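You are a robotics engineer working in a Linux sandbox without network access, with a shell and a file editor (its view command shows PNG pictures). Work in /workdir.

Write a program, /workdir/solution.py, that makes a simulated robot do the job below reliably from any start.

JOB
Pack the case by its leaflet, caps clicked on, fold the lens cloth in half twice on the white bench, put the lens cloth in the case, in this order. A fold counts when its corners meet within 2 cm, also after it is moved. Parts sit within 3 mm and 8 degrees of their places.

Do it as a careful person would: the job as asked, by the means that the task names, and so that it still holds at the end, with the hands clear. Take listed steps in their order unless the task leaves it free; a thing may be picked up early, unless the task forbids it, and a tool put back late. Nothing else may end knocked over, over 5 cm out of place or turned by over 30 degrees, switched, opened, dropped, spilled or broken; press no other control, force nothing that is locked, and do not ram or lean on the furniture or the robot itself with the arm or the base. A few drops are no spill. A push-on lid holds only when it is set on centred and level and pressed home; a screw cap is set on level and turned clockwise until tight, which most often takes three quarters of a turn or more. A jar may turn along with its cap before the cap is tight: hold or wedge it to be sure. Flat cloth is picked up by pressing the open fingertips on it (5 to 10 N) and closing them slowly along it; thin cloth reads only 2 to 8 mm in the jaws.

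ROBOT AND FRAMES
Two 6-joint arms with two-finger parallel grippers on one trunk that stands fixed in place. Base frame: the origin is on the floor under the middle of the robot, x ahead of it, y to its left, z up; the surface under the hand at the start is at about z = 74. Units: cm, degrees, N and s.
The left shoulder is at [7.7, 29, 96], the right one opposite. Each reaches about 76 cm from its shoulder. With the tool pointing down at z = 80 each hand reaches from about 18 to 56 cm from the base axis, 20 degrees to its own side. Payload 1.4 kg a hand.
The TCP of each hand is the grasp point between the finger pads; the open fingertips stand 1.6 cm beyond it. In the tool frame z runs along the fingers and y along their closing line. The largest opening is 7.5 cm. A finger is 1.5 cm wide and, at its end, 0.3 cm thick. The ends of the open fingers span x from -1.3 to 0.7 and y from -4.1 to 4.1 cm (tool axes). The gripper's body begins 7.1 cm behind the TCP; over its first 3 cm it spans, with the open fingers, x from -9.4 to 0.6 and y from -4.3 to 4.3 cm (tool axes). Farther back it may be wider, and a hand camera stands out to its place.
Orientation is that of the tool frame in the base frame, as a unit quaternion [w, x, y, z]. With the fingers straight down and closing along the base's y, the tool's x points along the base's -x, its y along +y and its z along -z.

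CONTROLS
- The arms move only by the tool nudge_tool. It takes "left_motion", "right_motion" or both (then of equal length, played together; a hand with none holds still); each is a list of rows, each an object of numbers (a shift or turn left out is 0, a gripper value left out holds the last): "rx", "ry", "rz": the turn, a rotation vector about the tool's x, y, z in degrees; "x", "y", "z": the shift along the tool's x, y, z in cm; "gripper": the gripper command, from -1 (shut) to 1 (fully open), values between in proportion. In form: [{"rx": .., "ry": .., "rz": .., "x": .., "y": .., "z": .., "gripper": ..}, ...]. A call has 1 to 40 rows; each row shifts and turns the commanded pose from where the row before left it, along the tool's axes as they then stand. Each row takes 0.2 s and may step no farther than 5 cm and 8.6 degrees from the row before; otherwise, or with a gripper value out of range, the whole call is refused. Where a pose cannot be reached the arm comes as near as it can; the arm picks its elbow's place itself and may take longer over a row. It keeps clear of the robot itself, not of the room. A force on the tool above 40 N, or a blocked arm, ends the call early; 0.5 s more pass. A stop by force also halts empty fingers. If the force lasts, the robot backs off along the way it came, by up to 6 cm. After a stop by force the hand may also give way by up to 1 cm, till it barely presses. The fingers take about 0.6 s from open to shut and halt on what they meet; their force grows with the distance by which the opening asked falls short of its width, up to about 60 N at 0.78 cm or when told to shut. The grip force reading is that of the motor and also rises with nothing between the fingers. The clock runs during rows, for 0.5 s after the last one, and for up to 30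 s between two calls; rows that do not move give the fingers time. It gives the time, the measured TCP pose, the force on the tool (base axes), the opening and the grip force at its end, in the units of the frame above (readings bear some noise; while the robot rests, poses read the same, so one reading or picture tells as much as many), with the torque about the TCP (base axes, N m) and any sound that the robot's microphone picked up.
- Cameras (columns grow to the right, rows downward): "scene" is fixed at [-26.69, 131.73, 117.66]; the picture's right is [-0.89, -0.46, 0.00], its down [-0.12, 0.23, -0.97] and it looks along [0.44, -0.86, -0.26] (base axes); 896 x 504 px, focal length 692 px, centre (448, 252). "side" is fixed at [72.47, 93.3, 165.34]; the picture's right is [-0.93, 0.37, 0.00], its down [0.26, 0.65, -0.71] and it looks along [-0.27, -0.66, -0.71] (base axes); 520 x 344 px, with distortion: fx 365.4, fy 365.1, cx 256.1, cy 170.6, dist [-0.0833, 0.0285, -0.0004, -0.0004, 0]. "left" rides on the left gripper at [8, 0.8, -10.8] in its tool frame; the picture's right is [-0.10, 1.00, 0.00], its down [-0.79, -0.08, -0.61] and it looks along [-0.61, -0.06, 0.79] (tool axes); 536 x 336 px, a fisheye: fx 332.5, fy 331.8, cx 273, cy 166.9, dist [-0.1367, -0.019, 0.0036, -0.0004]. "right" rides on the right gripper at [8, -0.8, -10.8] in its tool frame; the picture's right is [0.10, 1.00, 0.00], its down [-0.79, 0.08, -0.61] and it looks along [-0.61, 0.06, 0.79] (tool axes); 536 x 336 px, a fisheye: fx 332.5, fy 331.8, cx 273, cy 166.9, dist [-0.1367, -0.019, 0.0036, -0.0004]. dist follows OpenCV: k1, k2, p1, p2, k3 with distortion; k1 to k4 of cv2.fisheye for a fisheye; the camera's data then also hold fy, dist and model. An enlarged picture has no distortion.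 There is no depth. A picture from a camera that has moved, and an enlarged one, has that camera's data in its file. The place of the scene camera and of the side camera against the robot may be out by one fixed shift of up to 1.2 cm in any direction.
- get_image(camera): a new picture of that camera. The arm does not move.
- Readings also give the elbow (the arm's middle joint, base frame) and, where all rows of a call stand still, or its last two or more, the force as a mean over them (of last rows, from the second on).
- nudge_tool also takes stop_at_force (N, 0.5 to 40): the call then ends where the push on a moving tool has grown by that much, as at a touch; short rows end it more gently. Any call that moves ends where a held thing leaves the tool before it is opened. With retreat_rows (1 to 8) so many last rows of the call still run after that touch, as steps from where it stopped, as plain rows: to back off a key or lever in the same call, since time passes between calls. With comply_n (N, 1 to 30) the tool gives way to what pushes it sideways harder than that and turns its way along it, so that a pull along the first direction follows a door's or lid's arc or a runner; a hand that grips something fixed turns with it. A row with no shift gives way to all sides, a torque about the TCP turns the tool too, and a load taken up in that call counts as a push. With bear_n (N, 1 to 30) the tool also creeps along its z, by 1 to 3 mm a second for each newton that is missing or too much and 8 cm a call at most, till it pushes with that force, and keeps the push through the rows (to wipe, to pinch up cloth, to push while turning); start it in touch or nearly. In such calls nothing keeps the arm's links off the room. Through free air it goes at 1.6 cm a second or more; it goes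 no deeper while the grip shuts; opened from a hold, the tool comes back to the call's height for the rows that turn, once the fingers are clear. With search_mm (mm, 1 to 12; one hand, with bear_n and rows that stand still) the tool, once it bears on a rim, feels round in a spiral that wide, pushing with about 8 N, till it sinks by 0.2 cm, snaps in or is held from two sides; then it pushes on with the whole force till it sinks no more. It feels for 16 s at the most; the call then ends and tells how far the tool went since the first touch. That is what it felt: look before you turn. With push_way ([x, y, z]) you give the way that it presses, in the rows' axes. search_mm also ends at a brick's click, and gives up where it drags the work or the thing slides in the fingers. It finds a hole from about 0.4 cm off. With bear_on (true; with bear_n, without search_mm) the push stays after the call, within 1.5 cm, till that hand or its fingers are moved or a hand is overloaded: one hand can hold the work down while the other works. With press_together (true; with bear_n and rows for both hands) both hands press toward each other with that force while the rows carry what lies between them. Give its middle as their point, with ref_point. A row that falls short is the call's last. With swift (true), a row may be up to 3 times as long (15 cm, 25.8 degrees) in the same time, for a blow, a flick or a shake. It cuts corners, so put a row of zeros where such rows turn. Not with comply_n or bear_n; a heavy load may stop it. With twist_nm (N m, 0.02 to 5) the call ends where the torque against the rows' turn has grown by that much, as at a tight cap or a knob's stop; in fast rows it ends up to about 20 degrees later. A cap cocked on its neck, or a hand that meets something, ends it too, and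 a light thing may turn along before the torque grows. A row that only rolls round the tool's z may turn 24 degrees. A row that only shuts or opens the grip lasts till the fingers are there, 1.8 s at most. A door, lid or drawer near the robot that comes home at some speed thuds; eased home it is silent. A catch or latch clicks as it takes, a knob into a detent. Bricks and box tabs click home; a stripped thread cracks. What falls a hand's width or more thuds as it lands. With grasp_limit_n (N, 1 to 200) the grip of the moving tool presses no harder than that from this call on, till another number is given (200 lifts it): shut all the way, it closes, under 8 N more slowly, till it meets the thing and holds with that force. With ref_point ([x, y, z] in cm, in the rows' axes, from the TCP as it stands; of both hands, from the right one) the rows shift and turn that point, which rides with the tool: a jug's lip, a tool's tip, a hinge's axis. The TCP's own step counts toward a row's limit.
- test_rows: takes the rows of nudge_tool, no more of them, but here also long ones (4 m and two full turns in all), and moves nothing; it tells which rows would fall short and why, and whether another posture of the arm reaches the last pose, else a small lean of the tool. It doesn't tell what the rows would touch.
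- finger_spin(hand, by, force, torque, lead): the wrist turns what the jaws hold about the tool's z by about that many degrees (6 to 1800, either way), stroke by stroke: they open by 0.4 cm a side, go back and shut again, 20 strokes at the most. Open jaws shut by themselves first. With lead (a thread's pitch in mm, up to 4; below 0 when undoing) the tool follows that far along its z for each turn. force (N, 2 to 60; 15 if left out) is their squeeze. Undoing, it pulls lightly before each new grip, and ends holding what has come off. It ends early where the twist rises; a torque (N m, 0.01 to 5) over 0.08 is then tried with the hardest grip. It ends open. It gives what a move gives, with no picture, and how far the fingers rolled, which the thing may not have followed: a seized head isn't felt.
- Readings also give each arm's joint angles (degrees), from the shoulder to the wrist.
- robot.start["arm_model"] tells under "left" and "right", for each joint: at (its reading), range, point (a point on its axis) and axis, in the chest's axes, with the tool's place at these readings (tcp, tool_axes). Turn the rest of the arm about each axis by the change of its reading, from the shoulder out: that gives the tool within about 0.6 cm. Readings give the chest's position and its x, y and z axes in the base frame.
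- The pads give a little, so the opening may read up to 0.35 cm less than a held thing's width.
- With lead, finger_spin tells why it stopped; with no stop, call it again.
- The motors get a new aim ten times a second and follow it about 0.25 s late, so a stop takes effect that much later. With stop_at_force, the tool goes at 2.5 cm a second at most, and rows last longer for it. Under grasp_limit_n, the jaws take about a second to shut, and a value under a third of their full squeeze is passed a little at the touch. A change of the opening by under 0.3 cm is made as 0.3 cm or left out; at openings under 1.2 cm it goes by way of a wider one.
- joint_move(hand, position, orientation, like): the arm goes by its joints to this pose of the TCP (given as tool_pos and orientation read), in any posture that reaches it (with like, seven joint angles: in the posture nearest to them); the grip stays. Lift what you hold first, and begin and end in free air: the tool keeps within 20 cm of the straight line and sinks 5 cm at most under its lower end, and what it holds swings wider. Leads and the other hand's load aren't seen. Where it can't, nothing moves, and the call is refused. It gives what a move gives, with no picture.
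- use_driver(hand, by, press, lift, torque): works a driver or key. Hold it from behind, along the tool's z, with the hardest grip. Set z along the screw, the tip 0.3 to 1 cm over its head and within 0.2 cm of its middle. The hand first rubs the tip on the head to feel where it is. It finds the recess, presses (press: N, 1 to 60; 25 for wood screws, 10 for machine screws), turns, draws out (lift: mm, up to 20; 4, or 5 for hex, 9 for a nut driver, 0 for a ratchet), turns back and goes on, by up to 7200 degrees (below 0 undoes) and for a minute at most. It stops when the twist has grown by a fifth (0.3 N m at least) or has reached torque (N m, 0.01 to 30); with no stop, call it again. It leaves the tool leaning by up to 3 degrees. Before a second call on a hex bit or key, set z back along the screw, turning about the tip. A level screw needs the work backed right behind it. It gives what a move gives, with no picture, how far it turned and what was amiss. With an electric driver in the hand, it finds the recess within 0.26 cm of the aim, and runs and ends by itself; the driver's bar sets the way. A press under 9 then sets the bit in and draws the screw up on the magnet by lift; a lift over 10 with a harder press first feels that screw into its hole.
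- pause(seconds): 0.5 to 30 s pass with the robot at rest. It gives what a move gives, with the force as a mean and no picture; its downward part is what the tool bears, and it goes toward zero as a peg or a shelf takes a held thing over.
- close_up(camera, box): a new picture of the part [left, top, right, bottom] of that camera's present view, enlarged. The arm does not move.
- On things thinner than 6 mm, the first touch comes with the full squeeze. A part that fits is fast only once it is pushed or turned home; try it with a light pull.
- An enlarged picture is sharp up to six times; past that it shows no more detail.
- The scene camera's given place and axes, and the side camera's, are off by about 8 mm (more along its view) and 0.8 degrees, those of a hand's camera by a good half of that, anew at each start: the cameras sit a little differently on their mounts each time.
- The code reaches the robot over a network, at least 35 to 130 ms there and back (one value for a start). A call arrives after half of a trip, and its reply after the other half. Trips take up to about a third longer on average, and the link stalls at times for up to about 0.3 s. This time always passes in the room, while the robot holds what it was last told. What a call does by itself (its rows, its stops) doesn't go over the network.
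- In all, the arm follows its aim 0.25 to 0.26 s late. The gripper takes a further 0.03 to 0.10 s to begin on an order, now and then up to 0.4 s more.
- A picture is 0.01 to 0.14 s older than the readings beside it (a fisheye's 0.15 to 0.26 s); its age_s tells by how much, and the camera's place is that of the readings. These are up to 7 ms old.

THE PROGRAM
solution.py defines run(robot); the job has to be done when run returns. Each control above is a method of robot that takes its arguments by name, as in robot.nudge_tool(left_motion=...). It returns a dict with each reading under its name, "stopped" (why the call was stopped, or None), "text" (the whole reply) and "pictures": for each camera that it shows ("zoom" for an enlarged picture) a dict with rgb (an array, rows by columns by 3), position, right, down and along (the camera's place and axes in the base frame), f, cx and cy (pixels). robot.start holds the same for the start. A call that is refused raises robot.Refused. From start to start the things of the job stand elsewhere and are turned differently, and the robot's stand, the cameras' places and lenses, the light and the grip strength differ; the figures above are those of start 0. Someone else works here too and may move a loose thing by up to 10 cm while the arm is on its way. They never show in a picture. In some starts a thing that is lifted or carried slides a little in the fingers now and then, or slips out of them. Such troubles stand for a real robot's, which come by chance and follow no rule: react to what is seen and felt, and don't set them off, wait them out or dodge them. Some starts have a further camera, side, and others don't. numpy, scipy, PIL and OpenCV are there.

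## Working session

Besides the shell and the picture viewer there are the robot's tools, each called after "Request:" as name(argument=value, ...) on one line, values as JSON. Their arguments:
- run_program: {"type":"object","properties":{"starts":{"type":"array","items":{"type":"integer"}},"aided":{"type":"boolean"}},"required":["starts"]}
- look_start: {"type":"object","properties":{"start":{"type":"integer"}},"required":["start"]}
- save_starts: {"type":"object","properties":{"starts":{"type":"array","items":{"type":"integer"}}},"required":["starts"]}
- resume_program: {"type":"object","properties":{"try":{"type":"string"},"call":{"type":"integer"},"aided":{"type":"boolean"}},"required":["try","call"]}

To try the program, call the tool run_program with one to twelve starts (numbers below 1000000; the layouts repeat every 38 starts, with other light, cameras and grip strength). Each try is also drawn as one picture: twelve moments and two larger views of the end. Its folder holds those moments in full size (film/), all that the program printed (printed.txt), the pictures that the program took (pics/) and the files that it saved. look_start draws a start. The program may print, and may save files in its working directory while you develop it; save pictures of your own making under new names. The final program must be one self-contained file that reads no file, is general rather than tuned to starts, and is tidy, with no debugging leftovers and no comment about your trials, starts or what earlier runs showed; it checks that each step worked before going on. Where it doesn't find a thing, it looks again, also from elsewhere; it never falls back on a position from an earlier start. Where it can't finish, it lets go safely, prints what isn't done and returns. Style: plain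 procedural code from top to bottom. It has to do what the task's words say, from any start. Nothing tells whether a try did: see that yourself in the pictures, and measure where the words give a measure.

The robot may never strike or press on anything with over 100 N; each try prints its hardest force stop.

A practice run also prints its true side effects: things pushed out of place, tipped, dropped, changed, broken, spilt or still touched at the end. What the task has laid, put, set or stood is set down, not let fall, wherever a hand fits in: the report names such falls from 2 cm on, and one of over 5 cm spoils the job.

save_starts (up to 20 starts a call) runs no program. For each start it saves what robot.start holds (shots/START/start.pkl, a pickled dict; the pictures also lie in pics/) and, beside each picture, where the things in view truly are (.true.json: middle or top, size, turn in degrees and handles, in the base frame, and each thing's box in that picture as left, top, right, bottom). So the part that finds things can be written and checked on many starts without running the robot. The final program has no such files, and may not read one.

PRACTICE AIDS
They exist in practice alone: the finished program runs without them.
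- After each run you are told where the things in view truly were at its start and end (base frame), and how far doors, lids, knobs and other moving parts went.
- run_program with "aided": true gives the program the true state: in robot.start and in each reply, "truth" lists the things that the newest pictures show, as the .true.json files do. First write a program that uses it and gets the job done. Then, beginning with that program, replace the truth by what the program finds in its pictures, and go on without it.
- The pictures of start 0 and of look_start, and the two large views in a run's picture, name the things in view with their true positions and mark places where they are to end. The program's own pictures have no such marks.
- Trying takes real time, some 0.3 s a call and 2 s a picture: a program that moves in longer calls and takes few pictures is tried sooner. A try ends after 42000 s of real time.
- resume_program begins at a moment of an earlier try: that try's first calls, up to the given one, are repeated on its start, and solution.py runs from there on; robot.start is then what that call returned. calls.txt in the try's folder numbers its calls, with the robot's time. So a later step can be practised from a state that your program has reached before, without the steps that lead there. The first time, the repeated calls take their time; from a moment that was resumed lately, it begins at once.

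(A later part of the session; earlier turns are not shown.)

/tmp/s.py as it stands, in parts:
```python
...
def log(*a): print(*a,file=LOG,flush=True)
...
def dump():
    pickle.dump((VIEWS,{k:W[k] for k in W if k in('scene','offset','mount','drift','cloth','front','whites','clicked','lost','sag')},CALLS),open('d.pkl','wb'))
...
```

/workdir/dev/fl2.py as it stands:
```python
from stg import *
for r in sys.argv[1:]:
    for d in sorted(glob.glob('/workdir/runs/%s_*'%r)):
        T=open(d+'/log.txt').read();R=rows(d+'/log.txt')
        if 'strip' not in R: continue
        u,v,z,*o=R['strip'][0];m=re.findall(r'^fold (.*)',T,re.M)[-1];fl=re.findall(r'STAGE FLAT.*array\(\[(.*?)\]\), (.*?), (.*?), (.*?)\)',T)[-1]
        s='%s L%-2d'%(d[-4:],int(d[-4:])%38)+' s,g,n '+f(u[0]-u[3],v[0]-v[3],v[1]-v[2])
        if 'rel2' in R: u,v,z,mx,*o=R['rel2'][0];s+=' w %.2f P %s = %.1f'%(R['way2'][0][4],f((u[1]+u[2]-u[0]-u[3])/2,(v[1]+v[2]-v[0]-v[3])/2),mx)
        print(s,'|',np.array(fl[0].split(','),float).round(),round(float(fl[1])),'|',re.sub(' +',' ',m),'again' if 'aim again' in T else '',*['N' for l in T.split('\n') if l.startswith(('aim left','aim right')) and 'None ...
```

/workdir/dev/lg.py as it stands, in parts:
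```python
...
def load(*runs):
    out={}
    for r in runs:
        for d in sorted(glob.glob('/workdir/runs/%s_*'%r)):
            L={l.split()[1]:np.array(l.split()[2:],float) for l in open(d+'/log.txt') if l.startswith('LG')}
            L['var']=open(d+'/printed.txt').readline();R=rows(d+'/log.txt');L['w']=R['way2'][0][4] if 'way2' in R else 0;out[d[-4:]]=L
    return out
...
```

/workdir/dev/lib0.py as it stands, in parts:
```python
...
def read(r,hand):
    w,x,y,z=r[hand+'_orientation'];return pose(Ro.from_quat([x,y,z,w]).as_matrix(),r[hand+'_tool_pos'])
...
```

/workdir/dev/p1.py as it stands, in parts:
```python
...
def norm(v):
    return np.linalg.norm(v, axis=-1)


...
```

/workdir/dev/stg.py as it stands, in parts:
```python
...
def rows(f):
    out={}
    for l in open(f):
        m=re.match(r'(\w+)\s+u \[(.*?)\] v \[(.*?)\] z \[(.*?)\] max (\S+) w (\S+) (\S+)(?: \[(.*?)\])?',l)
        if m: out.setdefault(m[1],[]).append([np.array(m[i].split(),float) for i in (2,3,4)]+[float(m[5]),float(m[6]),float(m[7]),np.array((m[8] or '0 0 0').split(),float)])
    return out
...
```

```bash
cd /workdir/dev; python3 fl2.py 108 109 110 112 113 | cut -c1-150
```

```text
3044 L4  s,g,n +.6 +.6 +.0 w 0.22 P +.4 -1.0 = 2.1 | [46. 26.] 87 | [45.87 13.59] 10 [ 0. 35. 0.] [ 0. 15. 0.] 
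3051 L11 s,g,n +.6 +.6 +.2 w 0.27 P +.3 +.8 = 2.0 | [50. 21.] 79 | [43.91 10.94] 20 [ 0. 35. 0.] [ 0. 15. 0.] 
3070 L30 s,g,n +2.8 -.1 +3.3 w 0.17 P -.5 -2.6 = 6.8 | [46. 16.] 110 | [44.16 10.93] 20 [-12. 35. 0.] [0. 5. 0.] 
3082 L4  s,g,n -.1 +1.1 -.3 w 0.28 P -.2 +.4 = 2.1 | [46. 26.] 89 | [46.93 7.86] -10 [ 0. 35. 0.] [ 0. 15. 0.] 
3089 L11 s,g,n +1.5 -.2 +.6 w 0.19 P +2.3 -.0 = 3.5 | [51. 21.] 79 | [44.17 9.41] 20 [ 0. 35. 0.] [ 0. 15. 0.] 
3108 L30 s,g,n -.4 +1.1 -.4 w 0.24 P -.3 +1.1 = 2.2 | [46. 16.] 109 | [44.15 10.97] 20 [-12. 35. 0.] [0. 5. 0.] 
3120 L4  s,g,n +.0 +1.8 -.0 w 0.23 P +1.3 +.8 = 2.4 | [46. 26.] 88 | [47.16 7.72] -10 [ 0. 35. 0.] [ 0. 15. 0.] 
3127 L11 s,g,n +.5 -.1 -.9 w 0.27 P +.5 +1.0 = 1.8 | [51. 21.] 78 | [44.39 9.51] 20 [ 0. 35. 0.] [ 0. 15. 0.] 
3146 L30 s,g,n +.6 +.1 -.2 w 0.45 P +.2 +.4 = 1.4 | [46. 16.] 109 | [44.41 10.94] 20 [-12. 35. 0.] [0. 5. 0.] 
3158 L4  s,g,n +.7 -.1 -.1 w 0.23 P +1.5 -.6 = 3.0 | [46. 26.] 88 | [46.5 13.73] 0 [ 0. 35. 0.] [ 0. 15. 0.] 
3165 L11 s,g,n +.7 +.2 +.1 w 0.26 P +.5 +.4 = 1.8 | [51. 21.] 79 | [44.38 9.53] 20 [ 0. 35. 0.] [ 0. 15. 0.] 
3184 L30 s,g,n +.9 -.8 -.2 w 0.26 P +.2 +.7 = 1.6 | [46. 16.] 109 | [44.41 12.43] 20 [-12. 35. 0.] [0. 5. 0.] 
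3196 L4  s,g,n +.3 +1.3 -.1 w 0.43 P +.0 +.6 = 2.0 | [46. 26.] 88 | [47.17 7.77] -10 [ 0. 35. 0.] [ 0. 15. 0.] 
3203 L11 s,g,n +.6 +.2 +.1 w 0.42 P +.4 -.2 = 1.8 | [51. 21.] 78 | [44.37 9.55] 20 [ 0. 35. 0.] [ 0. 15. 0.] 
3222 L30 s,g,n +.1 +.2 -.4 w 0.36 P +.5 -.0 = 1.3 | [46. 16.] 109 | [44.42 10.91] 20 [-12. 40. 0.] [0. 5. 0.] 
3234 L4  s,g,n +.7 +.1 +.0 w 0.18 P +.6 +.2 = 1.9 | [47. 26.] 90 | [46.75 13.68] 0 [ 0. 40. 0.] [ 0. 15. 0.] 
3241 L11 s,g,n +.6 +.6 -.0 w 0.44 P -.1 +.6 = 1.8 | [51. 21.] 79 | [44.63 11.02] 20 [ 0. 35. 0.] [ 0. 15. 0.] 
3260 L30 s,g,n +.3 +.0 -.3 w 0.43 P +.2 +.4 = 1.5 | [46. 16.] 109 | [44.37 11.06] 20 [-12. 35. 0.] [0. 5. 0.] 
3272 L4  s,g,n +.5 +.5 -.1 w 0.39 P +.3 -.2 = 1.4 | [46. 26.] 87 | [46.07 13.86] 10 [ 0. 35. 0.] [ 0. 15. 0.] 
3279 L11 s,g,n +.7 +.2 +.3 w 0.21 P +.5 -.6 = 1.7 | [51. 21.] 78 | [44.14 9.49] 20 [ 0. 35. 0.] [ 0. 15. 0.] 
3298 L30 s,g,n +.4 +.2 -.2 w 0.45 P +.2 +.4 = 1.6 | [46. 16.] 108 | [45.12 9.08] 10 [-12. 35. 0.] [0. 5. 0.] 
3310 L4  s,g,n +.7 +.4 +.0 w 0.22 P -.1 +.9 = 2.6 | [46. 26.] 87 | [47.16 7.74] -10 [ 0. 35. 0.] [ 0. 15. 0.] 
3317 L11 s,g,n +.7 +.2 +.2 w 0.20 P +.4 -.1 = 1.9 | [51. 21.] 79 | [44.13 9.51] 20 [ 0. 35. 0.] [ 0. 15. 0.] 
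3336 L30 s,g,n +.5 -.3 -.4 w 0.40 P -.2 +.4 = 1.5 | [46. 16.] 108 | [47. 9.12] 0 [-12. 35. 0.] [0. 5. 0.] 
3420 L0  s,g,n +.6 -.5 -.4 w 0.94 P +.1 +.4 = 1.3 | [45. 17.] 95 | [46.41 9.26] -10 [ 0. 25. 0.] [ 0. 15. 0.] 
3421 L1  s,g,n -1.1 +3.6 -.4 w 0.21 P +.1 +2.1 = 4.3 | [41. 25.] 99 | [47.96 15.52] -10 [ 0. 35. 0.] [ 0. 15. 0.]  N
3424 L4  s,g,n +.4 +.7 +.4 w 0.42 P +.5 +.6 = 2.0 | [46. 26.] 88 | [43.67 13.91] 20 [ 0. 35. 0.] [ 0. 15. 0.]  N
3425 L5  s,g,n +.4 +.3 -.1 w 0.51 P +.4 -.4 = 1.8 | [42. 23.] 95 | [46.6 19.66] 10 [ 0. 25. 0.] [ 0. 15. 0.] 
3426 L6  s,g,n +.1 +1.5 +.0 w 0.47 P +.2 +1.3 = 2.5 | [49. 21.] 93 | [50.75 10.68] 0 [ 0. 35. 0.] [ 0. 15. 0.]  N
3430 L10 s,g,n +.8 -.0 +.0 w 0.27 P +.8 +.4 = 2.3 | [50. 25.] 83 | [54. 13.58] 0 [ 0. 40. 0.] [ 0. 15. 0.]  N
3431 L11 s,g,n +.3 +.5 -.3 w 0.36 P +.1 +.0 = 1.3 | [51. 21.] 79 | [47. 9.23] 0 [ 0. 35. 0.] [ 0. 15. 0.] 
3441 L21 s,g,n +.3 +.8 +.0 w 0.49 P +.3 -.1 = 1.5 | [40. 21.] 99 | [43.65 13.96] 20 [ 0. 25. 0.] [ 0. 15. 0.] 
3444 L24 s,g,n +.4 +.5 -.1 w 0.44 P +.5 -.4 = 1.6 | [39. 26.] 93 | [48.25 13.46] 0 [ 0. 25. 0.] [ 0. 15. 0.] 
3448 L28 s,g,n +.5 +.6 -.0 w 0.45 P +.1 +.2 = 1.6 | [37. 15.] 98 | [43.94 9.35] 20 [ 0. 25. 0.] [ 0. 15. 0.] 
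3449 L29 s,g,n +.3 +.6 -.0 w 0.25 P +1.3 -.8 = 2.3 | [44. 26.] 82 | [45. 13.58] 0 [ 0. 25. 0.] [ 0. 15. 0.] 
3453 L33 s,g,n +.4 +.2 -.2 w 0.23 P +1.1 -.9 = 2.1 | [47. 19.] 99 | [47.5 9.08] 0 [ 0. 35. 0.] [ 0. 15. 0.] 
3500 L4  s,g,n +.6 +.3 +.1 w 0.22 P +.8 +.2 = 2.3 | [47. 26.] 89 | [46.75 13.72] 0 [ 0. 35. 0.] [ 0. 15. 0.]  N
3507 L11 s,g,n +.2 +.7 -.1 w 0.45 P +.4 +.1 = 1.7 | [51. 21.] 77 | [44.43 9.37] 20 [ 0. 35. 0.] [ 0. 15. 0.] 
3526 L30 s,g,n +.0 +.4 -.3 w 0.47 P +.6 +.3 = 1.8 | [46. 16.] 109 | [44.41 10.95] 20 [-12. 35. 0.] [0. 5. 0.] 
3538 L4  s,g,n +.5 +.6 +.0 w 0.49 P -.0 +.7 = 1.7 | [46. 26.] 89 | [46.5 13.64] 0 [ 0. 35. 0.] [ 0. 15. 0.] 
3545 L11 s,g,n +.7 +.0 +.2 w 0.22 P +.8 -.6 = 1.7 | [50. 21.] 79 | [44.16 9.45] 20 [ 0. 35. 0.] [ 0. 15. 0.] 
3564 L30 s,g,n +.1 +.4 -.2 w 0.25 P +.0 +.4 = 1.6 | [46. 16.] 110 | [44.4 10.95] 20 [-12. 40. 0.] [0. 5. 0.] 
3576 L4  s,g,n +.7 +.0 -.1 w 0.26 P +.8 +.0 = 1.4 | [46. 26.] 89 | [46.25 13.76] 0 [ 0. 35. 0.] [ 0. 15. 0.] 
3583 L11 s,g,n +.7 +.3 +.1 w 0.22 P +.0 +.4 = 1.7 | [51. 21.] 80 | [44.09 9.62] 20 [ 0. 35. 0.] [ 0. 15. 0.] 
3602 L30 s,g,n +.0 +.9 -.3 w 0.29 P +.0 +2.1 = 3.8 | [46. 16.] 109 | [44.44 10.86] 20 [-12. 35. 0.] [0. 5. 0.] 
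3614 L4  s,g,n +.6 +1.4 +.0 w 0.22 P +.4 +1.7 = 3.2 | [46. 26.] 89 | [43.59 14.13] 20 [ 0. 35. 0.] [ 0. 15. 0.] 
3621 L11 s,g,n +.5 +.2 +.1 w 0.43 P +.8 -.2 = 1.7 | [51. 21.] 78 | [44.16 9.45] 20 [ 0. 35. 0.] [ 0. 15. 0.] 
3640 L30 s,g,n +.4 +.0 -.4 w 0.27 P +.2 +1.1 = 1.7 | [46. 16.] 111 | [44.38 11.03] 20 [-12. 40. 0.] [0. 5. 0.] 
3686 L0  s,g,n +.0 +.8 -.3 w 0.19 P -.5 +1.1 = 2.3 | [51. 24.] 85 | [47.5 13.48] 0 [-12. 35. 0.] [ 0. 15. 0.] 
3689 L3  s,g,n -1.0 -.6 -2.4 w 0.22 P -.3 +.0 = 2.4 | [41. 25.] 99 | [46.36 19.61] 10 [-24. 35. 0.] [ 0. 15. 0.] 
3690 L4  s,g,n +.4 +.6 -1.2 w 0.34 P +.9 -.7 = 2.2 | [47. 26.] 89 | [44.09 12.63] 20 [ 0. 35. 0.] [ 0. 15. 0.]  N
3692 L6  s,g,n -.2 +1.4 -.3 w 0.30 P -.8 +1.7 = 3.3 | [53. 25.] 90 | [50.5 12.24] 0 [-24. 45. 0.] [ 0. 15. 0.] 
3695 L9  s,g,n +.1 +.6 -.2 w 0.32 P +.0 -.5 = 1.1 | [46. 22.] 94 | [47.5 13.63] 0 [-12. 35. 0.] [ 0. 15. 0.] 
3697 L11 s,g,n +.3 +.4 -.0 w 0.44 P -.6 +.9 = 2.4 | [51. 21.] 78 | [44.4 7.98] 20 [ 0. 35. 0.] [ 0. 15. 0.] 
3705 L19 s,g,n +.0 +.9 -.1 w 0.18 P +.2 -1.1 = 2.4 | [42. 21.] 97 | [43.9 15.47] 20 [-12. 25. 0.] [ 0. 15. 0.] 
3710 L24 s,g,n +.5 -.6 +.0 w 0.42 P -.2 -.0 = 1.3 | [43. 33.] 91 | [48.5 13.64] 0 [-24. 40. 0.] [ 0. 15. 0.] 
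3714 L28 s,g,n +.4 +.4 +.0 w 0.49 P -.4 -.1 = 1.5 | [37. 15.] 98 | [43.94 9.35] 20 [ 0. 25. 0.] [ 0. 15. 0.] 
3716 L30 s,g,n +.0 +1.0 -.2 w 0.27 P -.4 +1.2 = 2.3 | [45. 17.] 103 | [44.4 4.97] 20 [-12. 25. 0.] [ 0. 15. 0.] 
3717 L31 s,g,n +.7 -.1 -.1 w 0.20 P +.3 +.4 = 1.9 | [55.  7.] 88 | [51.25 7.84] 0 [ 0. 25. 0.] [0. 5. 0.] 
3719 L33 s,g,n +.3 +.1 -.2 w 0.41 P +.6 -.8 = 1.6 | [48. 18.] 105 | [47.5 9.08] 0 [-12. 35. 0.] [ 0. 15. 0.] 
```

```bash
cd /workdir/dev; cat dbg.py | head -60; cat sw.py hg.py; ls /workdir/runs/112_*3500*; ls /workdir/runs | sed 's/_.*//' | sort -n | uniq | tail -20 | tr '\n' ' '
```

```text
import pickle,os,time,traceback,inspect,sys
np.set_printoptions(precision=2,suppress=True,linewidth=180)
LOG=open('log.txt','w');VIEWS=[];CALLS=[]
def log(*a): print(*a,file=LOG,flush=True)
def begin(robot):
    W.update({'robot':robot,'reply':robot.start,'scene':{},'offset':{h:np.zeros(6) for h in SIDE},'drift':{h:np.zeros(3) for h in SIDE},'mount':{h:np.eye(4) for h in SIDE},'command':{},'sag':{h:np.zeros(6) for h in SIDE},'squeeze':{h:200 for h in SIDE},'heard':'','whites':{h:[] for h in SIDE},'open view':{},'active':None,'lost':{},'missed':[],'clicked':set(),'cloth':[],'front':20})
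def pack_view(v):
    v={k:a for k,a in v.items() if k not in('free','hulls')};v['image']=cv2.imencode('.jpg',(v['image']*v['white']).round().astype(np.uint8),[cv2.IMWRITE_JPEG_QUALITY,96,cv2.IMWRITE_JPEG_SAMPLING_FACTOR,cv2.IMWRITE_JPEG_SAMPLING_FACTOR_444])[1];return v
def who(k=2): return sys._getframe(k).f_code.co_name
_make_view=make_view
def make_view(*a):
    v=_make_view(*a);v['id']=len(VIEWS);v['scene']=dict(W['scene']);v['n']=len(CALLS);VIEWS.append(pack_view(v));CALLS.append(None);return v
_call=call
def call(tool_name,**a):
    r=_call(tool_name,**a);CALLS.append({k:v for k,v in r.items() if k not in('pictures','truth')})
    extra=[l for l in r['text'].split('\n') if l.strip() and not l.startswith(('left_','right_','chest','time_s','left joints allow','right joints allow','stops so far'))]
    if r['stopped'] or extra: log('   !',len(CALLS),r['stopped'],' '.join(extra)[:200])
    return r
def dump():
    pickle.dump((VIEWS,{k:W[k] for k in W if k in('scene','offset','mount','drift','cloth','front','whites','clicked','lost','sag')},CALLS),open('d.pkl','wb'))
from stg import *
def Q(x): u,v,z=x[:3];return np.array([(u[1]+u[2]-u[0]-u[3])/2,(v[1]+v[2]-v[0]-v[3])/2,u[1]-u[2],v[1]-v[2],u[0]-u[3],v[0]-v[3],z[1]-z[3],z[2]-z[3]])
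out=[]
for r in sys.argv[1:]:
    for d in sorted(glob.glob('/workdir/runs/%s_*'%r)):
        try: R=rows(d+'/log.txt');S=[R['rel2'][-1],R['nipped'][0],R['left'][0],R['nipped'][1],R['left'][1]]
        except Exception: continue
        if S[0][3]<3: out.append(np.diff([Q(x) for x in S],axis=0))
out=np.array(out);np.set_printoptions(precision=2,suppress=True,linewidth=150);print(len(out),'Pu Pv d dv e ev z1 z2')
for t,m,s in zip(('nip1','drag1','nip2','drag2'),out.mean(0),out.std(0)): print(t,m,s)
import pickle
from stg import *
from numpy.linalg import norm
T=[]
for r in sys.argv[1:]:
    for d in sorted(glob.glob('/workdir/runs/%s_*'%r)):
        try: R=rows(d+'/log.txt');u,v,z,*o=R['strip'][0]
        except Exception: continue
        V,W,C=pickle.load(open(d+'/d.pkl','rb'));t=open(d+'/log.txt').read()
        a=int(re.findall(r'STAGE FLAT call (\d+)',t)[0]);b=int(re.findall(r'STAGE STRIP call (\d+)',t)[0])
        K=[c for c in C[a:b] if c and 'corners' in c];j=[i for i,c in enumerate(K) if c['left_width']<.6 and c['right_width']<.6][0]
        i=[i for i,c in enumerate(K) if c['left_width']<.6 and c['left_tool_pos'][2]>88][0]
        c0=K[0]['corners'];ah=(c0[3]-c0[0])[:2]/norm((c0[3]-c0[0])[:2]);out=np.array([-ah[1],ah[0]])
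        k=[n for n in range(j) if K[n]['left_width']>4][-1]
        def seen(h,ids):
            m=re.findall(r'aim %s \[(.*?)\] \[(.*?)\] '%h,t)
            return np.mean([np.array(x.split(),float) for x in m[0]],0)@ah-c0[ids,:2].mean(0)@ah if m else np.nan
        pos=lambda c,h,ids:(np.array(c[h+'_tool_pos'][:2])-c0[ids,:2].mean(0))@ah
        mid=lambda c,ids:(c['corners'][ids,:2].mean(0)-c0[ids,:2].mean(0))@ah
        h=K[i]['corners'];g=K[i+1]['corners']
        T.append([int(d[-4:]),int(d[-4:])%38,v[0]-v[3],h[3,2]-h[0,2],g[3,2]-g[0,2],norm((g[3]-g[0])[:2]),seen('left',[0,3]),pos(K[j],'left',[0,3])-pos(K[k],'left',[0,3]),mid(K[j],[0,3]),K[j+2]['left_width']*10,v[1]-v[2],h[2,2]-h[1,2],norm((g[2]-g[1])[:2]),pos(K[j],'right',[1,2])-pos(K[k],'right',[1,2]),mid(K[j],[1,2]),u[1]-u[2]])
T=np.array(T);np.save('/tmp/H.npy',T);print(*['%5s'%n for n in 'start lay gfar hang hang2 sep seen moved mid w gnear hang sep moved mid s'.split()])
for t in T[T[:,2].argsort()]: print('%5d %5d'%tuple(t[:2]),*['%5.1f'%x for x in t[2:]])
calls.txt
d.pkl
film
film.png
log.txt
pics
printed.txt
solution.py
z00_gripr.png
z01_endr.png
094 095 096 097 098 099 100 101 102 103 104 105 106 107 108 109 110 111 112 113 
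```

```bash
cd /workdir/dev; timeout 500 python3 hg.py 108 109 110 112 113 | cut -c1-100 | awk 'NR==1||NR%2==0'; python3 -c "
import numpy as np
T=np.load('/tmp/H.npy');T=T[(abs(T[:,2])<2.5)&(abs(T[:,10])<1)];np.set_printoptions(precision=2,suppress=True,linewidth=150)
print(len(T),np.nanmean(T,0)[2:],np.nanstd(T,0)[2:],sep='\n');T=T[~np.isnan(T).any(1)];print(np.corrcoef(T[:,2:].T)[[0,8]])"
```

```text
start   lay  gfar  hang hang2   sep  seen moved   mid     w gnear  hang   sep moved   mid     s
 3184    30  -0.8   1.0  -0.1   1.2  -0.7  -0.1  -0.2   1.4  -0.2   0.1   0.4  -0.0  -0.0   1.0
 3689     3  -0.6   0.1  -0.7   4.5  -0.4  -0.2  -0.0   1.8  -2.4  -2.0   2.0  -0.1   0.1  -0.7
 3336    30  -0.3   1.2  -0.3   0.6  -0.9  -0.2  -0.2   1.9  -0.4   0.0   0.4  -0.1   0.2   0.5
 3158     4  -0.1   0.7   0.4   0.6  -0.8  -0.3  -0.5   2.0  -0.1   0.1   3.1  -0.1   0.1   0.7
 3127    11  -0.1   0.8   0.5   0.9   0.0  -0.5  -0.3   1.7  -0.9  -0.6   0.8  -0.1   0.0   0.4
 3260    30   0.0   1.1   0.7   1.2  -0.6  -0.2  -0.0   2.2  -0.3   0.1   0.4   0.0   0.2   0.4
 3576     4   0.0   0.5   0.2   0.8  -1.3  -0.2  -0.6   1.9  -0.1  -0.3   2.6  -0.0  -0.1   0.7
 3640    30   0.0   1.0   0.7   1.4  -0.8   0.1  -0.2   1.5  -0.4   0.0   0.2   0.1  -0.1   0.5
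 3234     4   0.1   1.1  -0.2   1.0  -1.1  -0.4  -0.8   1.8   0.0   0.1   1.9  -0.0   0.3   0.7
 3222    30   0.2   1.0   0.0   1.0  -0.8   0.0  -0.3   1.9  -0.4   0.2   0.4   0.0   0.0   0.4
 3203    11   0.2   1.1   0.6   1.1  -0.3  -0.4  -0.2   1.8   0.1  -0.2   0.3   0.1   0.1   0.6
 3279    11   0.2   1.2   0.8   2.2  -0.4  -0.4  -0.2   1.7   0.3  -0.3   0.4  -0.2  -0.2   0.7
 3453    33   0.2   0.6   0.2   0.4  -0.1   0.0  -0.1   2.3  -0.2   0.1   1.7  -0.2  -0.3   0.4
 3500     4   0.3   0.7   0.4   0.8  -0.9  -0.2  -0.5   2.0   0.1   0.0   1.9  -0.1   0.0   0.7
 3583    11   0.3   1.0   0.6   1.4  -0.2  -0.4   0.0   1.6   0.1  -0.2   1.4  -0.1  -0.2   0.6
 3310     4   0.4   0.5   0.4   0.9  -1.0  -0.2  -0.3   2.2   0.0   0.1   1.7  -0.0   0.2   0.6
 3714    28   0.4   1.4   0.6   1.8  -0.5   0.1   0.0   1.7   0.0  -0.1   1.1  -0.1  -0.1   0.3
 3272     4   0.5   0.5  -0.1   0.5  -0.8  -0.1  -0.3   2.0  -0.1   0.5   1.5   0.0  -0.1   0.4
 3444    24   0.5   0.5  -0.1   0.4  -1.4  -0.2  -0.2   1.7  -0.1  -0.5   3.6  -0.1  -0.0   0.4
 3538     4   0.6   0.8   0.2   0.7  -1.1  -0.3  -0.5   1.9   0.0  -0.3   2.4  -0.2  -0.1   0.5
 3044     4   0.6   0.7   0.1   0.6  -0.9  -0.5  -0.5   1.9   0.0   0.2   0.8  -0.1  -0.1   0.5
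 3051    11   0.6   0.9   0.5   0.7  -0.6  -0.2   0.0   1.6   0.2   0.0   2.6  -0.2  -0.2   0.4
 3690     4   0.6   0.5  -0.1   0.6  -0.8  -0.3  -0.4   1.6  -1.2  -1.0   1.8  -0.3   0.3   0.3
 3424     4   0.7   0.7   0.2   0.9  -0.9  -0.2  -0.4   2.0   0.4   0.0   0.4  -0.3  -0.2   0.5
 3686     0   0.8   1.0   0.0   0.4  -0.3   0.1  -0.0   1.9  -0.3   0.2   0.1   0.1   0.3  -0.1
 3705    19   0.9   0.5   0.6   0.9  -0.8  -0.0  -0.2   1.8  -0.1  -0.1   1.0   0.0   0.0  -0.1
 3082     4   1.1   0.8   0.8   0.2  -1.1  -0.4  -0.5   1.6  -0.3  -0.4   0.3  -0.1  -0.2  -0.3
 3196     4   1.3   0.7   0.1   1.1  -1.0  -0.1  -0.6   1.7  -0.1   0.0   2.3  -0.2   0.2   0.2
 3692     6   1.4   1.2   0.4   0.9  -0.7  -0.2  -0.4   1.6  -0.3   0.2   0.2   0.2   0.5  -0.3
 3120     4   1.8   0.5  -0.2   0.6  -1.2  -0.4  -0.6   1.8  -0.0   0.1   1.2  -0.3   0.0  -0.1
56
[ 0.41  0.85  0.29  0.99 -0.61 -0.19 -0.25  1.81 -0.09 -0.06  1.25 -0.1  -0.04  0.41]
[0.52 0.27 0.42 0.62 0.37 0.15 0.2  0.19 0.23 0.24 0.94 0.15 0.23 0.32]
[[ 1.   -0.07  0.23  0.12 -0.2  -0.26 -0.17  0.01  0.03  0.08 -0.06 -0.17  0.11 -0.73]
 [ 0.03 -0.08  0.1   0.06  0.09 -0.25 -0.08 -0.04  1.   -0.07  0.18 -0.28 -0.35  0.43]]
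```

```bash
cd /workdir/dev; cat > hh.py <<'E'
import pickle
from stg import *
from numpy.linalg import norm
T=[];N=[]
for r in sys.argv[1:]:
    for d in sorted(glob.glob('/workdir/runs/%s_*'%r)):
        try: R=rows(d+'/log.txt');u,v,z,*o=R['strip'][0]
        except Exception: continue
        V,W,C=pickle.load(open(d+'/d.pkl','rb'));t=open(d+'/log.txt').read()
        a=int(re.findall(r'STAGE FLAT call (\d+)',t)[0]);b=int(re.findall(r'STAGE STRIP call (\d+)',t)[0])
        K=[c for c in C[a:b] if c and 'corners' in c]
        j=[i for i,c in enumerate(K) if c['left_width']<.6 and c['right_width']<.6][-1]
        f_=K[-1]['corners'];U=(f_[0]+f_[3]-f_[1]-f_[2])[:2];U/=norm(U);M=np.c_[U,[-U[1],U[0]]]
        row=[]
        for c in K[j-6:j+3]+K[-1:]:
            p=c['corners'];q=p[:,:2]@M;row.append([*(q[0]-q[3]),p[0,2]-74,p[3,2]-74,*(q[1]-q[2]),p[1,2]-74,p[2,2]-74,*(q[3]-f_[3,:2]@M),*(q[2]-f_[2,:2]@M)])
        T.append(row);N.append(int(d[-4:]))
T=np.array(T);N=np.array(N);pickle.dump((T,N),open('/tmp/hh.pkl','wb'))
ok=(abs(T[:,-1,1])<2.5)&(abs(T[:,-1,5])<1);T=T[ok];N=N[ok];np.set_printoptions(precision=2,suppress=True,linewidth=190)
print(len(T),'s g z0 z3 sn n z1 z2 u3 v3 u2 v2')
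for k in range(T.shape[1]): print(k,T[:,k].mean(0),T[:,k].std(0)[:8],np.corrcoef(T[:,k,1],T[:,-1,1])[0,1].round(2),np.corrcoef(T[:,k,0],T[:,-1,0])[0,1].round(2))
E
timeout 500 python3 hh.py 108 109 110 112 113
```

```text
56 s g z0 z3 sn n z1 z2 u3 v3 u2 v2
0 [ -0.96   0.33   4.12   4.96  -1.22   0.29   3.48   3.41  -9.18  10.7   14.76 -15.75] [0.98 0.45 0.39 0.54 0.95 0.51 0.53 0.58] 0.0 0.11
1 [ 0.1   0.9   2.38  2.67 -0.07  1.15  1.59  1.09 -0.61 11.5   0.53  4.16] [0.34 0.66 0.39 0.29 0.37 0.99 0.48 0.36] 0.14 0.63
2 [ 0.17  1.15  0.39  0.24 -0.07  1.    0.09  0.08 -0.78 10.65  0.33  4.22] [0.39 0.87 0.34 0.2  0.33 0.83 0.11 0.11] 0.05 0.24
3 [ 0.08  0.96  0.1   0.11  0.11  0.83  0.1   0.09 -1.1   8.92 -0.53  4.38] [0.41 0.78 0.02 0.04 0.36 0.86 0.12 0.06] 0.58 0.57
4 [ 0.25  0.63  0.17  0.1   0.29  0.31  0.15  0.1  -1.22  7.08 -0.96  3.98] [0.36 0.63 0.05 0.   0.32 0.61 0.13 0.02] 0.76 0.78
5 [ 0.35  0.52  0.19  0.1   0.37  0.06  0.14  0.1  -0.94  5.02 -0.86  3.2 ] [0.33 0.53 0.03 0.   0.31 0.3  0.05 0.  ] 0.84 0.88
6 [ 0.41  0.39  0.19  0.1   0.41 -0.1   0.18  0.1  -0.02 -0.02 -0.02 -0.01] [0.31 0.51 0.03 0.   0.32 0.23 0.05 0.  ] 0.99 0.99
7 [ 0.41  0.41  0.19  0.1   0.41 -0.09  0.17  0.1  -0.   -0.    0.    0.  ] [0.32 0.52 0.03 0.   0.31 0.23 0.05 0.  ] 1.0 1.0
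8 [ 0.41  0.41  0.19  0.1   0.41 -0.09  0.17  0.1   0.    0.    0.    0.  ] [0.32 0.51 0.03 0.   0.31 0.23 0.05 0.  ] 1.0 1.0
9 [ 0.41  0.41  0.19  0.1   0.41 -0.09  0.17  0.1   0.    0.    0.    0.  ] [0.32 0.51 0.03 0.   0.31 0.23 0.05 0.  ] 1.0 1.0
```

```bash
cd /workdir/dev; cat p3.py; cat mk.sh; cat mock.py | head -60
```

```text
# ---------------------------------------------------------------- moving the arms

SLACK = np.array([.15, .9, .3, .45, .45, .4])       # degrees by which each joint trails its command
STIFFNESS = np.array([1.4, 1.4, 1.4, .175, .175, .175])     # N m per degree


def call(tool_name, **arguments):
    try:
        W['reply'] = getattr(W['robot'], tool_name)(**arguments)
    except W['robot'].Refused as refusal:
        raise Trouble('the robot refused a move: %s' % refusal)
    W['heard'] += ' '.join(line for line in W['reply']['text'].split('\n') if line.startswith('heard'))
    return W['reply']


def path_to(A, B, step=3.0, turn=6.0, least=1):
    """Poses along the straight way from A to B, without A."""
    v = between(A, B)
    n = max(least, int(np.ceil(max(norm(v[:3]) / step, norm(v[3:]) / turn))))
    return [A @ twist(v * k / n) for k in range(1, n + 1)]


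def paths_to(starts, ends, step=3.0, turn=6.0):
    """Straight ways for each hand in ends, all with the same number of poses."""
    n = max(len(path_to(starts[hand], T, step, turn)) for hand, T in ends.items())
    return {hand: path_to(starts[hand], T, step, turn, n) for hand, T in ends.items()}


def send(angles, widths=None, **how):
    """Commands each hand through its list of joint angles; tells whether all rows ran."""
    poses, grips = {hand: [W['command'][hand]] for hand in angles}, []
    for i, row in enumerate(zip(*angles.values())):
        ways = paths_to({hand: way[-1] for hand, way in poses.items()},
                        {hand: forward(hand, q) for hand, q in zip(angles, row)}, 4.9, 8.4)
        for hand, way in ways.items():
            poses[hand] += way
        grips += [{} if widths is None else {'gripper': float(min(2 * widths[i] / FULL_OPEN - 1, 1))}] * len(way)
    for i in range(0, len(grips), 40):
        rows = {hand + '_motion': [dict(zip(('x', 'y', 'z', 'rx', 'ry', 'rz'), map(float, between(A, B))), **grip)
                                   for A, B, grip in zip(way[i:], way[i + 1:], grips[i:i + 40])]
                for hand, way in poses.items()}
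        reply = call('nudge_tool', **rows, **how, grasp_limit_n=max(W['squeeze'][hand] for hand in angles))
        for hand, way in poses.items():
            W['command'][hand] = way[:i + 41][-1]
            if read_joints(hand)[2] < 16:       # an elbow that is past straight doesn't come back by itself
                anchor(hand, W['command'][hand])
            elif reply['stopped'] or how or 'out of reach' in reply['text'] or hand in W['adrift']:
                anchor(hand, read_pose(hand))
        if reply['stopped']:
            for hand in SIDE.keys() - poses:        # a stop also cancels the command of a hand at rest
                anchor(hand, W['command'][hand])
            return False
    return True


def learn_sag(hand, before):
    """Updates the middle of each joint's dead band from a move in free air that began at these angles."""
    q, sag = read_joints(hand), W['sag'][hand]
    lag = joints_for(hand, W['command'][hand]) - q
    found = np.where(abs(q - before) > .12, lag - SLACK * np.sign(q - before), np.clip(sag, lag - SLACK, lag + SLACK))
    W['sag'][hand] = np.clip(sag + .3 * (found - sag), -1.5, 1.5)


def within_limits(q):
    """The nearest joint angles that are safe; an arm that is too short still points the same way."""
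    bend = np.clip(27 - q[2], 0, 13)
    return np.clip(q - [0, bend / 2, 0, bend / 2, 0, 0], LIMITS[:, 0] + [1, 1, 25, 1, 1, 1], LIMITS[:, 1] - 1)


def motor_angles(hand, T):
    """What the joints read when the tool really is at the pose, or as near to it as they go."""
    q = real = within_limits(joints_for(hand, T))
    for _ in range(4):
        q = within_limits(real - joint_error(hand, steering(hand, q)))
    return q


def anchor(hand, command):
    """Commands a pose by the joints, after which the commanded pose is known exactly; if refused, it is adrift."""
    W['command'][hand] = command
    W['adrift'].add(hand)
    with contextlib.suppress(Trouble):
        call('joint_move', hand=hand, position=command[:3, 3].tolist(), like=np.insert(joints_for(hand, command), 2, 0).tolist(),
             orientation=np.roll(Rotation.from_matrix(command[:3, :3]).as_quat(), 1).tolist())
        W['adrift'].remove(hand)


def follow(ways, width=None, **how):
    """Runs each hand along its list of poses, each joint's command leading by its dead band."""
    angles = {}
    for hand, poses in ways.items():
        q = np.array([read_joints(hand)] + [motor_angles(hand, T) for T in poses])
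        angles[hand] = q[1:] + W['sag'][hand] + SLACK * np.tanh(np.diff(q, axis=0) / .05)
    return send(angles, None if width is None else np.broadcast_to(width, len(poses)), **how)


def glide(hand, T, step=3.0, width=None):
    return follow({hand: path_to(tool_now(hand), T, step, 2.5 * step)}, width)


def set_fingers(hand, widths):
    """Runs the fingers through the widths while the arm's command stays."""
    return send({hand: [joints_for(hand, W['command'][hand])] * len(widths)}, widths)


def miss_of(hand, goal, grip):
    """Shift and turn (base axes) still needed to bring the frame grip, which rides on the tool, to the goal."""
    now = tool_now(hand) @ grip
    v = between(now, goal)
    return np.r_[now[:3, :3] @ v[:3], now[:3, :3] @ v[3:]]


def settle(hand, goal, grip=np.eye(4), within=(.1, .1, .2, 1.5, 1.5, 3), tries=8):
    """Brings the frame grip to the goal although the joints stick and slip, by moving few of them at a time."""
    extra = np.zeros(6)
    for _ in range(tries):
        miss = miss_of(hand, goal, grip) / within
        if max(norm(miss[:2]), *abs(miss[2:])) < 1:
            return True
        q = read_joints(hand)
        now = tool_now(hand)
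        J = jacobian(hand, joints_for(hand, now), shift(*(now @ grip)[:3, 3])) / np.array(within)[:, None]
        options = []
        for subset in range(1, 64):
            moving = np.array([subset >> i & 1 for i in range(6)], bool)
            K = J * moving
            step = np.linalg.solve(K.T @ K + .05 * np.eye(6), K.T @ miss)
            step = np.sign(step) * np.maximum(abs(step), np.minimum(SLACK, .3))
            options.append((((miss - K @ step) ** 2).sum() + ((K * np.minimum(SLACK, .3) / 2) ** 2).sum(), step))
        step = min(options, key=lambda option: option[0])[1]
        if not send({hand: [q + step + W['sag'][hand] + np.sign(step) * (SLACK + extra)]}):
            return False
        learn_sag(hand, q)
        stuck = (step != 0) & ((read_joints(hand) - q) * np.sign(step) < .12)
        extra = np.where(stuck, np.minimum(extra + .1, .6), 0)
    return False


# ---------------------------------------------------------------- keeping clear

def hand_points(width):
    """Points on the outside of the fingers, the palm, the wrist and the camera, in the tool frame."""
    points = []
    for z in (1.6, 1, .3, -.5, -1.5, -2.8, -4.2, -5.6, -7.1):
        front, thick = -.9 + .98 * (z - 1.6), .35 + .22 * (1.6 - z)
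        points += [(x, s * (width / 2 + y), z) for x in np.linspace(front, .7, 2 + int((.7 - front) / 1.3))
                   for y in (0, thick) for s in (1, -1)]
    points += [(x, y, z) for x in np.linspace(-9.4, .7, 6) for y in np.linspace(-4.5, 4.5, 7) for z in (-7.1, -10.1)]
    points += [(-4.4 + r * np.cos(t), r * np.sin(t), z) for r, z in ((3.2, -13), (4.5, -16), (4.5, -20), (4.5, -24))
               for t in np.arange(12) * np.pi / 6]
    points += [(x, y, z) for x in (2.5, 4.5, 6.5, 8.3, 10.2) for y in (-2.3, -.8, .8, 2.3) for z in (-10.2, -13)]
    return np.array(points)


@functools.lru_cache()
def few_hand_points(width):
    points = hand_points(width)
    return points[np.union1d(ConvexHull(points).vertices, range(0, len(points), 3))]


def part_points(name):
    return np.vstack([ring_points(0, 0, z, r, 1)[:, :3] for z, r in SHAPE[name] if r > 0])


def obstacles(points, skip=()):
    """For each of the blocks and discs that the scene is made of: how far beside it the points lie, and its top."""
    def beside(xy, middle, half):
        return np.maximum(abs(xy[..., 0] - middle[0]) - half[0], abs(xy[..., 1] - middle[1]) - half[1])

    yield beside(points, (0, 0), (17, 45)), 86.5                        # the robot's own beam and shoulders
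    yield np.hypot(points[..., 0] - 6.5, abs(points[..., 1]) - 30) - 5.5, 140.0
    for name, T in W['scene'].items():
        if name == 'case':
            local = apply(inv(T), points)
            edge = beside(local, (0, 0), CASE_HALF)
            yield edge, BENCH + FOAM_TOP
            yield abs(edge + .18) - .18, BENCH + CASE_RIM
            yield beside(local, (0, 3.08), (CASE_HALF[0], .18)), BENCH + DIVIDER
            for front, top in ((13, 4), (14.5, 8), (16, 13), (18, 28)):     # the leaflet leans back behind the case
                yield beside(local, (front + 20, 3), (20, 28)), BENCH + top
        elif name not in skip:
            outline = np.vstack([SHAPE[name], (SHAPE[name][1:] + SHAPE[name][:-1]) / 2])
            if T[2, 2] > .95:
                distance = norm(points[..., :2] - T[:2, 3])
                for z, r in outline:
                    if ((outline >= (z, r)).all(1)).sum() == 1:
                        yield distance - r, T[2, 3] + z
            else:
                for z, r in outline:
                    middle = apply(T, [0, 0, z])
                    yield norm(points[..., :2] - middle[:2]) - r, middle[2] + r * norm(T[:2, 2])


def floor_under(points, margin, skip=()):
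    """The height of the highest thing within the margin of each point, seen from above."""
    height = np.full(points.shape[:-1], BENCH)
    for distance, top in obstacles(points, skip):
        height[(distance < margin) & (height < top)] = top
    return height


def floor_map(margin, skip=()):
    return floor_under(grid_points(*[np.arange(-100, 100, .4)] * 2), margin, skip).reshape(500, 500)


def on_map(heights, points):
    return heights[tuple(np.clip(points[..., i] * 2.5 + 250.5, 0, 499).astype(int) for i in (0, 1))]


def crowding(clouds, skip=()):
    """For each cloud of points a cost that grows as it nears things; about 1 where it all but touches one."""
    cost = np.exp((BENCH - clouds[..., 2].min(-1)) / .3)
    for distance, top in obstacles(clouds, skip):
        cost += np.exp(np.minimum(-np.maximum(distance, clouds[..., 2] - top).min(-1) / .3, 9))
    return cost


def placed_points(poses, points):
    return np.einsum('nij,kj->nki', poses[:, :3, :3], points) + poses[:, None, :3, 3]


def heading(T):
    """Yaw and pitch of a tool pose."""
    yaw = np.degrees(np.arctan2(-T[0, 1], T[1, 1]))
    along = rot([0, 0, -yaw]) @ T[:3, 2]
    return np.array([yaw, np.degrees(np.arctan2(along[0], -along[2]))])


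def route(hand, A, B, width, load=()):
    """Poses from A to B along the lowest and shortest curve that clears everything, or None.

    load is a held thing's name and points on it, in the tool frame.
    """
    points = np.vstack([hand_points(width), *load[1:]])
    qa, qb = joints_for(hand, A), joints_for(hand, B)
    t = np.linspace(0, 1, 20 + int(max(norm(B[:2, 3] - A[:2, 3]), norm(qb - qa) / 4)))[:, None]
    poses = np.array([forward(hand, q) for q in qa + t * (qb - qa)])
    cloud = placed_points(poses, points) - poses[:, None, :3, 3]
    pulls = np.array([(0, 0)] + [(r * np.cos(a), r * np.sin(a)) for r in (10, 24) for a in np.arange(8) * np.pi / 4])
    ways = (A[:2, 3] + t * t * (3 - 2 * t) * (B[:2, 3] - A[:2, 3]) + 3 * t * (1 - t) ** 2 * pulls[:, None, None]
            + 3 * t * t * (1 - t) * pulls[:, None]).reshape(-1, len(t), 2)
    run = np.cumsum(norm(np.diff(ways, axis=1, prepend=ways[:, :1])), 1)
    swept = ways[:, :, None] + cloud[..., :2]
    poses, options = np.tile(poses, (len(ways), 1, 1, 1)), []
    for margin, penalty in ((2.2, 0), (1.5, 2), (.9, 6), (.4, 12)):
        need = (on_map(floor_map(margin, load[:1]), swept) + margin - cloud[..., 2]).max(-1)
        need = np.maximum(need, min(A[2, 3], B[2, 3]))
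        need[:, [0, -1]] = np.maximum(need[:, [0, -1]], [A[2, 3], B[2, 3]])
        heights = (need[:, None] - np.maximum(abs(run[..., None] - run[:, None]) - 1.2, 0)).max(-1)
        poses[..., :3, 3] = np.dstack([ways, heights])
        room = joint_room(hand, poses).min(1)
        cost = (penalty + .12 * run[:, -1] + heights.max(1) / 2 + heights.mean(1) / 2 + np.maximum(4 - room, 0) / 2
                + np.where(room > min(0, *joint_room(hand, np.array([A, B]))) - 4, 0, np.inf))
        options.append((cost.min(), poses[cost.argmin()].copy()))
        if cost.min() < heights.min() + 12:
            break
    cost, poses = min(options, key=lambda option: option[0])
    if np.isinf(cost):
        return None
    poses = np.array([A] + path_to(A, poses[0], .5) + list(poses) + path_to(poses[-1], B, .5))
    rows = np.cumsum(np.maximum(norm(np.diff(poses[:, :3, 3], axis=0)) / (2 if load else 3),
                                abs(np.diff(joints_for(hand, poses), axis=0)).max(1) / 7))
    return list(poses[1:][np.diff(np.floor(rows), prepend=0) > 0]) + [B]


def travel(hand, T, width=None, load=()):
    for _ in range(2):
        poses = route(hand, tool_now(hand), T, max(opening(hand), width or 0), load)
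        if poses is None:
            break
        if not follow({hand: poses}, width):
            raise Trouble('the %s hand met something on its way' % hand)
        if norm((read_pose(hand) - forward(hand, motor_angles(hand, T)))[:3, 3]) < 5:
            return
        glide(hand, shift(4, 0, 3) @ tool_now(hand), 1)     # away from the robot's body, near which the arm halts
    raise Trouble('there is no free way for the %s hand' % hand)


def back_off():
    """Lifts the empty hands that are low, after something has gone amiss."""
    for hand in SIDE:
        W['squeeze'][hand] = 200
        if tool_now(hand)[2, 3] < BENCH + 12:
            set_fingers(hand, [max(opening(hand), 4)] * 2)
            glide(hand, shift(z=6) @ tool_now(hand), 1)


def park(hand):
    """Takes the hand out of the way, to where its camera overlooks the case."""
    place = np.array([26, 44 * SIDE[hand], 103])
    target = apply(W['scene'].get('case', shift(55, -20)), [-3, 6, 0])
    travel(hand, tool(place, bearing(target - place), 25), FULL_OPEN)


def park_both():
    park('left')
    park('right')
    W['active'] = None


#!/bin/bash
cd /workdir/dev; cat "$@" > /workdir/solution.py; python3 -m py_compile /workdir/solution.py
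"""kinematic stand-in for the robot, to catch crashes offline: python3 mock.py layout [file]"""
import sys,os,pickle,time,numpy as np,cv2
os.chdir('/workdir');sys.path.insert(0,'dev')
from lay import truth
M={};exec(open('dev/p1.py').read()+open('dev/p2.py').read(),M);globals().update({k:v for k,v in M.items() if k[0]!='_'})
NAMES={'polish tin':'tin','eye loupe':'loupe','lens brush':'brush','dust blower':'blower','swab tube':'swab tube','lens cleaner':'cleaner','cleaner cap':'cleaner cap','swab cap':'swab cap','polish cap':'tin cap','blue case':'case'}
M['hand_hulls']=lambda w:[ConvexHull([[x,k*(w/2+y),z] for z,xs,ys in ((1.55,(.65,-.8),(0,.3)),(-7.1,(.7,-9.4),(0,2.2))) for x in xs for y in ys]).equations for k in (1,-1)]
class Robot:
    class Refused(Exception): pass
    def __init__(s,lay):
        s.T=truth(lay);s.scene={NAMES[n]:shift(t['centre'][0],t['centre'][1],74) for n,t in s.T.items() if n in NAMES}
        s.cmd={h:tool([30.6,12.9*SIDE[h],95.9]) for h in SIDE};s.q={h:joints_for(h,s.cmd[h]) for h in SIDE};s.w={h:7.5 for h in SIDE};s.t=0;s.held={};s.n=0
        s.start=s.reply();s.start['truth']=list(s.T.values())
    def reply(s,text=''):
        r={'stopped':None,'text':text,'time_s':s.t}
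        for h in SIDE:
            T=forward(h,s.q[h]);r.update({h+'_tool_pos':T[:3,3],h+'_orientation':np.roll(Rotation.from_matrix(T[:3,:3]).as_quat(),1),h+'_width':s.w[h],h+'_joint angles':np.insert(s.q[h],2,0),h+'_wrist_force':np.zeros(3),h+'_gripper_force':0,h+'_moment':np.zeros(3)})
        r['truth']=[{'name':k,'centre':apply(s.scene[n],[0,0,1.2 if n=='case' else SHAPE[n][:,0].max()/2]),'tilt':0} for k,n in NAMES.items()]
        return r
    def floor(s,n,P):
        c=apply(inv(s.scene['case']),P[:3,3])
        if n+' cap' not in SHAPE and n not in POCKET:
            b={'tin cap':'tin','swab cap':'swab tube','cleaner cap':'cleaner'}[n]
            if norm(s.scene[b][:2,3]-P[:2,3])<1: return s.scene[b][2,3]+{'tin':2.4,'swab tube':5.9,'cleaner':6.0}[b]
        if (abs(c[:2])<CASE_HALF).all(): return 74+(CASE_FLOOR if n in POCKET and norm(c[:2]-POCKET[n][:2])<.3 else FOAM_TOP)
        return 74
    def step(s,h,g=None):
        q=joints_for(h,s.cmd[h])
        if not np.isfinite(q).all(): print('MOCK unreachable',h,s.cmd[h][:3,3]);return
        d=np.array([.15,.9,.3,.45,.45,.4]);q=q-[0,-.15,0,0,0,0];s.q[h]=np.clip(np.clip(s.q[h],q-d,q+d),*LIMITS.T);T=forward(h,s.q[h])
        if h in s.held:
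            n,G=s.held[h];P=T@G;f=s.floor(n,P)
            if P[2,3]<f:
                T=shift(0,0,f-P[2,3])@T;s.q[h]=joints_for(h,T)
            s.scene[n]=T@G
        z=apply(T,[.7,0,1.6])[2]
        if z<74.1: T=shift(0,0,74.1-z)@T;s.q[h]=joints_for(h,T)
        if g is not None:
            w=(g+1)*3.75;s.w[h]=max(w,.2*(z<74.5))
            for n in SHAPE:
                p=apply(inv(s.scene[n]),apply(T,[0,0,.8]));R=SHAPE[n][:,1].max()
                if norm(p[:2])<1.2 and -.3<p[2]<SHAPE[n][:,0].max()+.3 and (h not in s.held or s.held[h][0]==n):
                    if w<2*R:
                        s.w[h]=2*R-.1
                        if h not in s.held: G=inv(T)@s.scene[n];G[1,3]=0;s.held[h]=(n,G)
                    elif h in s.held: del s.held[h];P=s.scene[n];s.scene[n]=shift(P[0,3],P[1,3],s.floor(n,P))
    def nudge_tool(s,left_motion=None,right_motion=None,**k):
        s.n+=1
        for h,rows in (('left',left_motion),('right',right_motion)):
            assert rows is None or 0<len(rows)<=40
            for r in rows or []:
                v=np.array([r.get(a,0) for a in ('x','y','z','rx','ry','rz')]);assert norm(v[:3])<=5 and norm(v[3:])<=8.6,v
                s.cmd[h]=s.cmd[h]@twist(v);s.step(h,r.get('gripper'));s.t+=.2
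        s.t+=.6;return s.reply('heard: snap' if any('cap' in n and s.scene[n][2,3]<s.floor(n,s.scene[n])+.02 and s.scene[n][2,3]>76 for n,_ in s.held.values()) else '')
    def pause(s,seconds): s.t+=seconds;return s.reply()
    def joint_move(s,hand,position,orientation,like=None):
        s.cmd[hand]=pose(Rotation.from_quat(np.roll(orientation,-1)).as_matrix(),position);s.step(hand);s.t+=1;return s.reply()
    def cam(s,h):
        z=unit(np.array([-.61,-.06*SIDE[h],.79]));x=unit(np.cross([-.79,-.08*SIDE[h],-.61],z));T=forward(h,s.q[h])
        return {'tool':T,'camera':T@pose(np.array([x,np.cross(z,x),z]).T,[8,.8*SIDE[h],-10.8]),'opening':s.w[h],'other hand':(forward(OTHER[h],s.q[OTHER[h]]),s.w[OTHER[h]]),'f':np.array([332.5,332.5]),'centre':np.array([273,167.]),'dist':np.array([-.1367,-.019,.0036,-.0004]),'image':np.zeros((336,536,3))}
```

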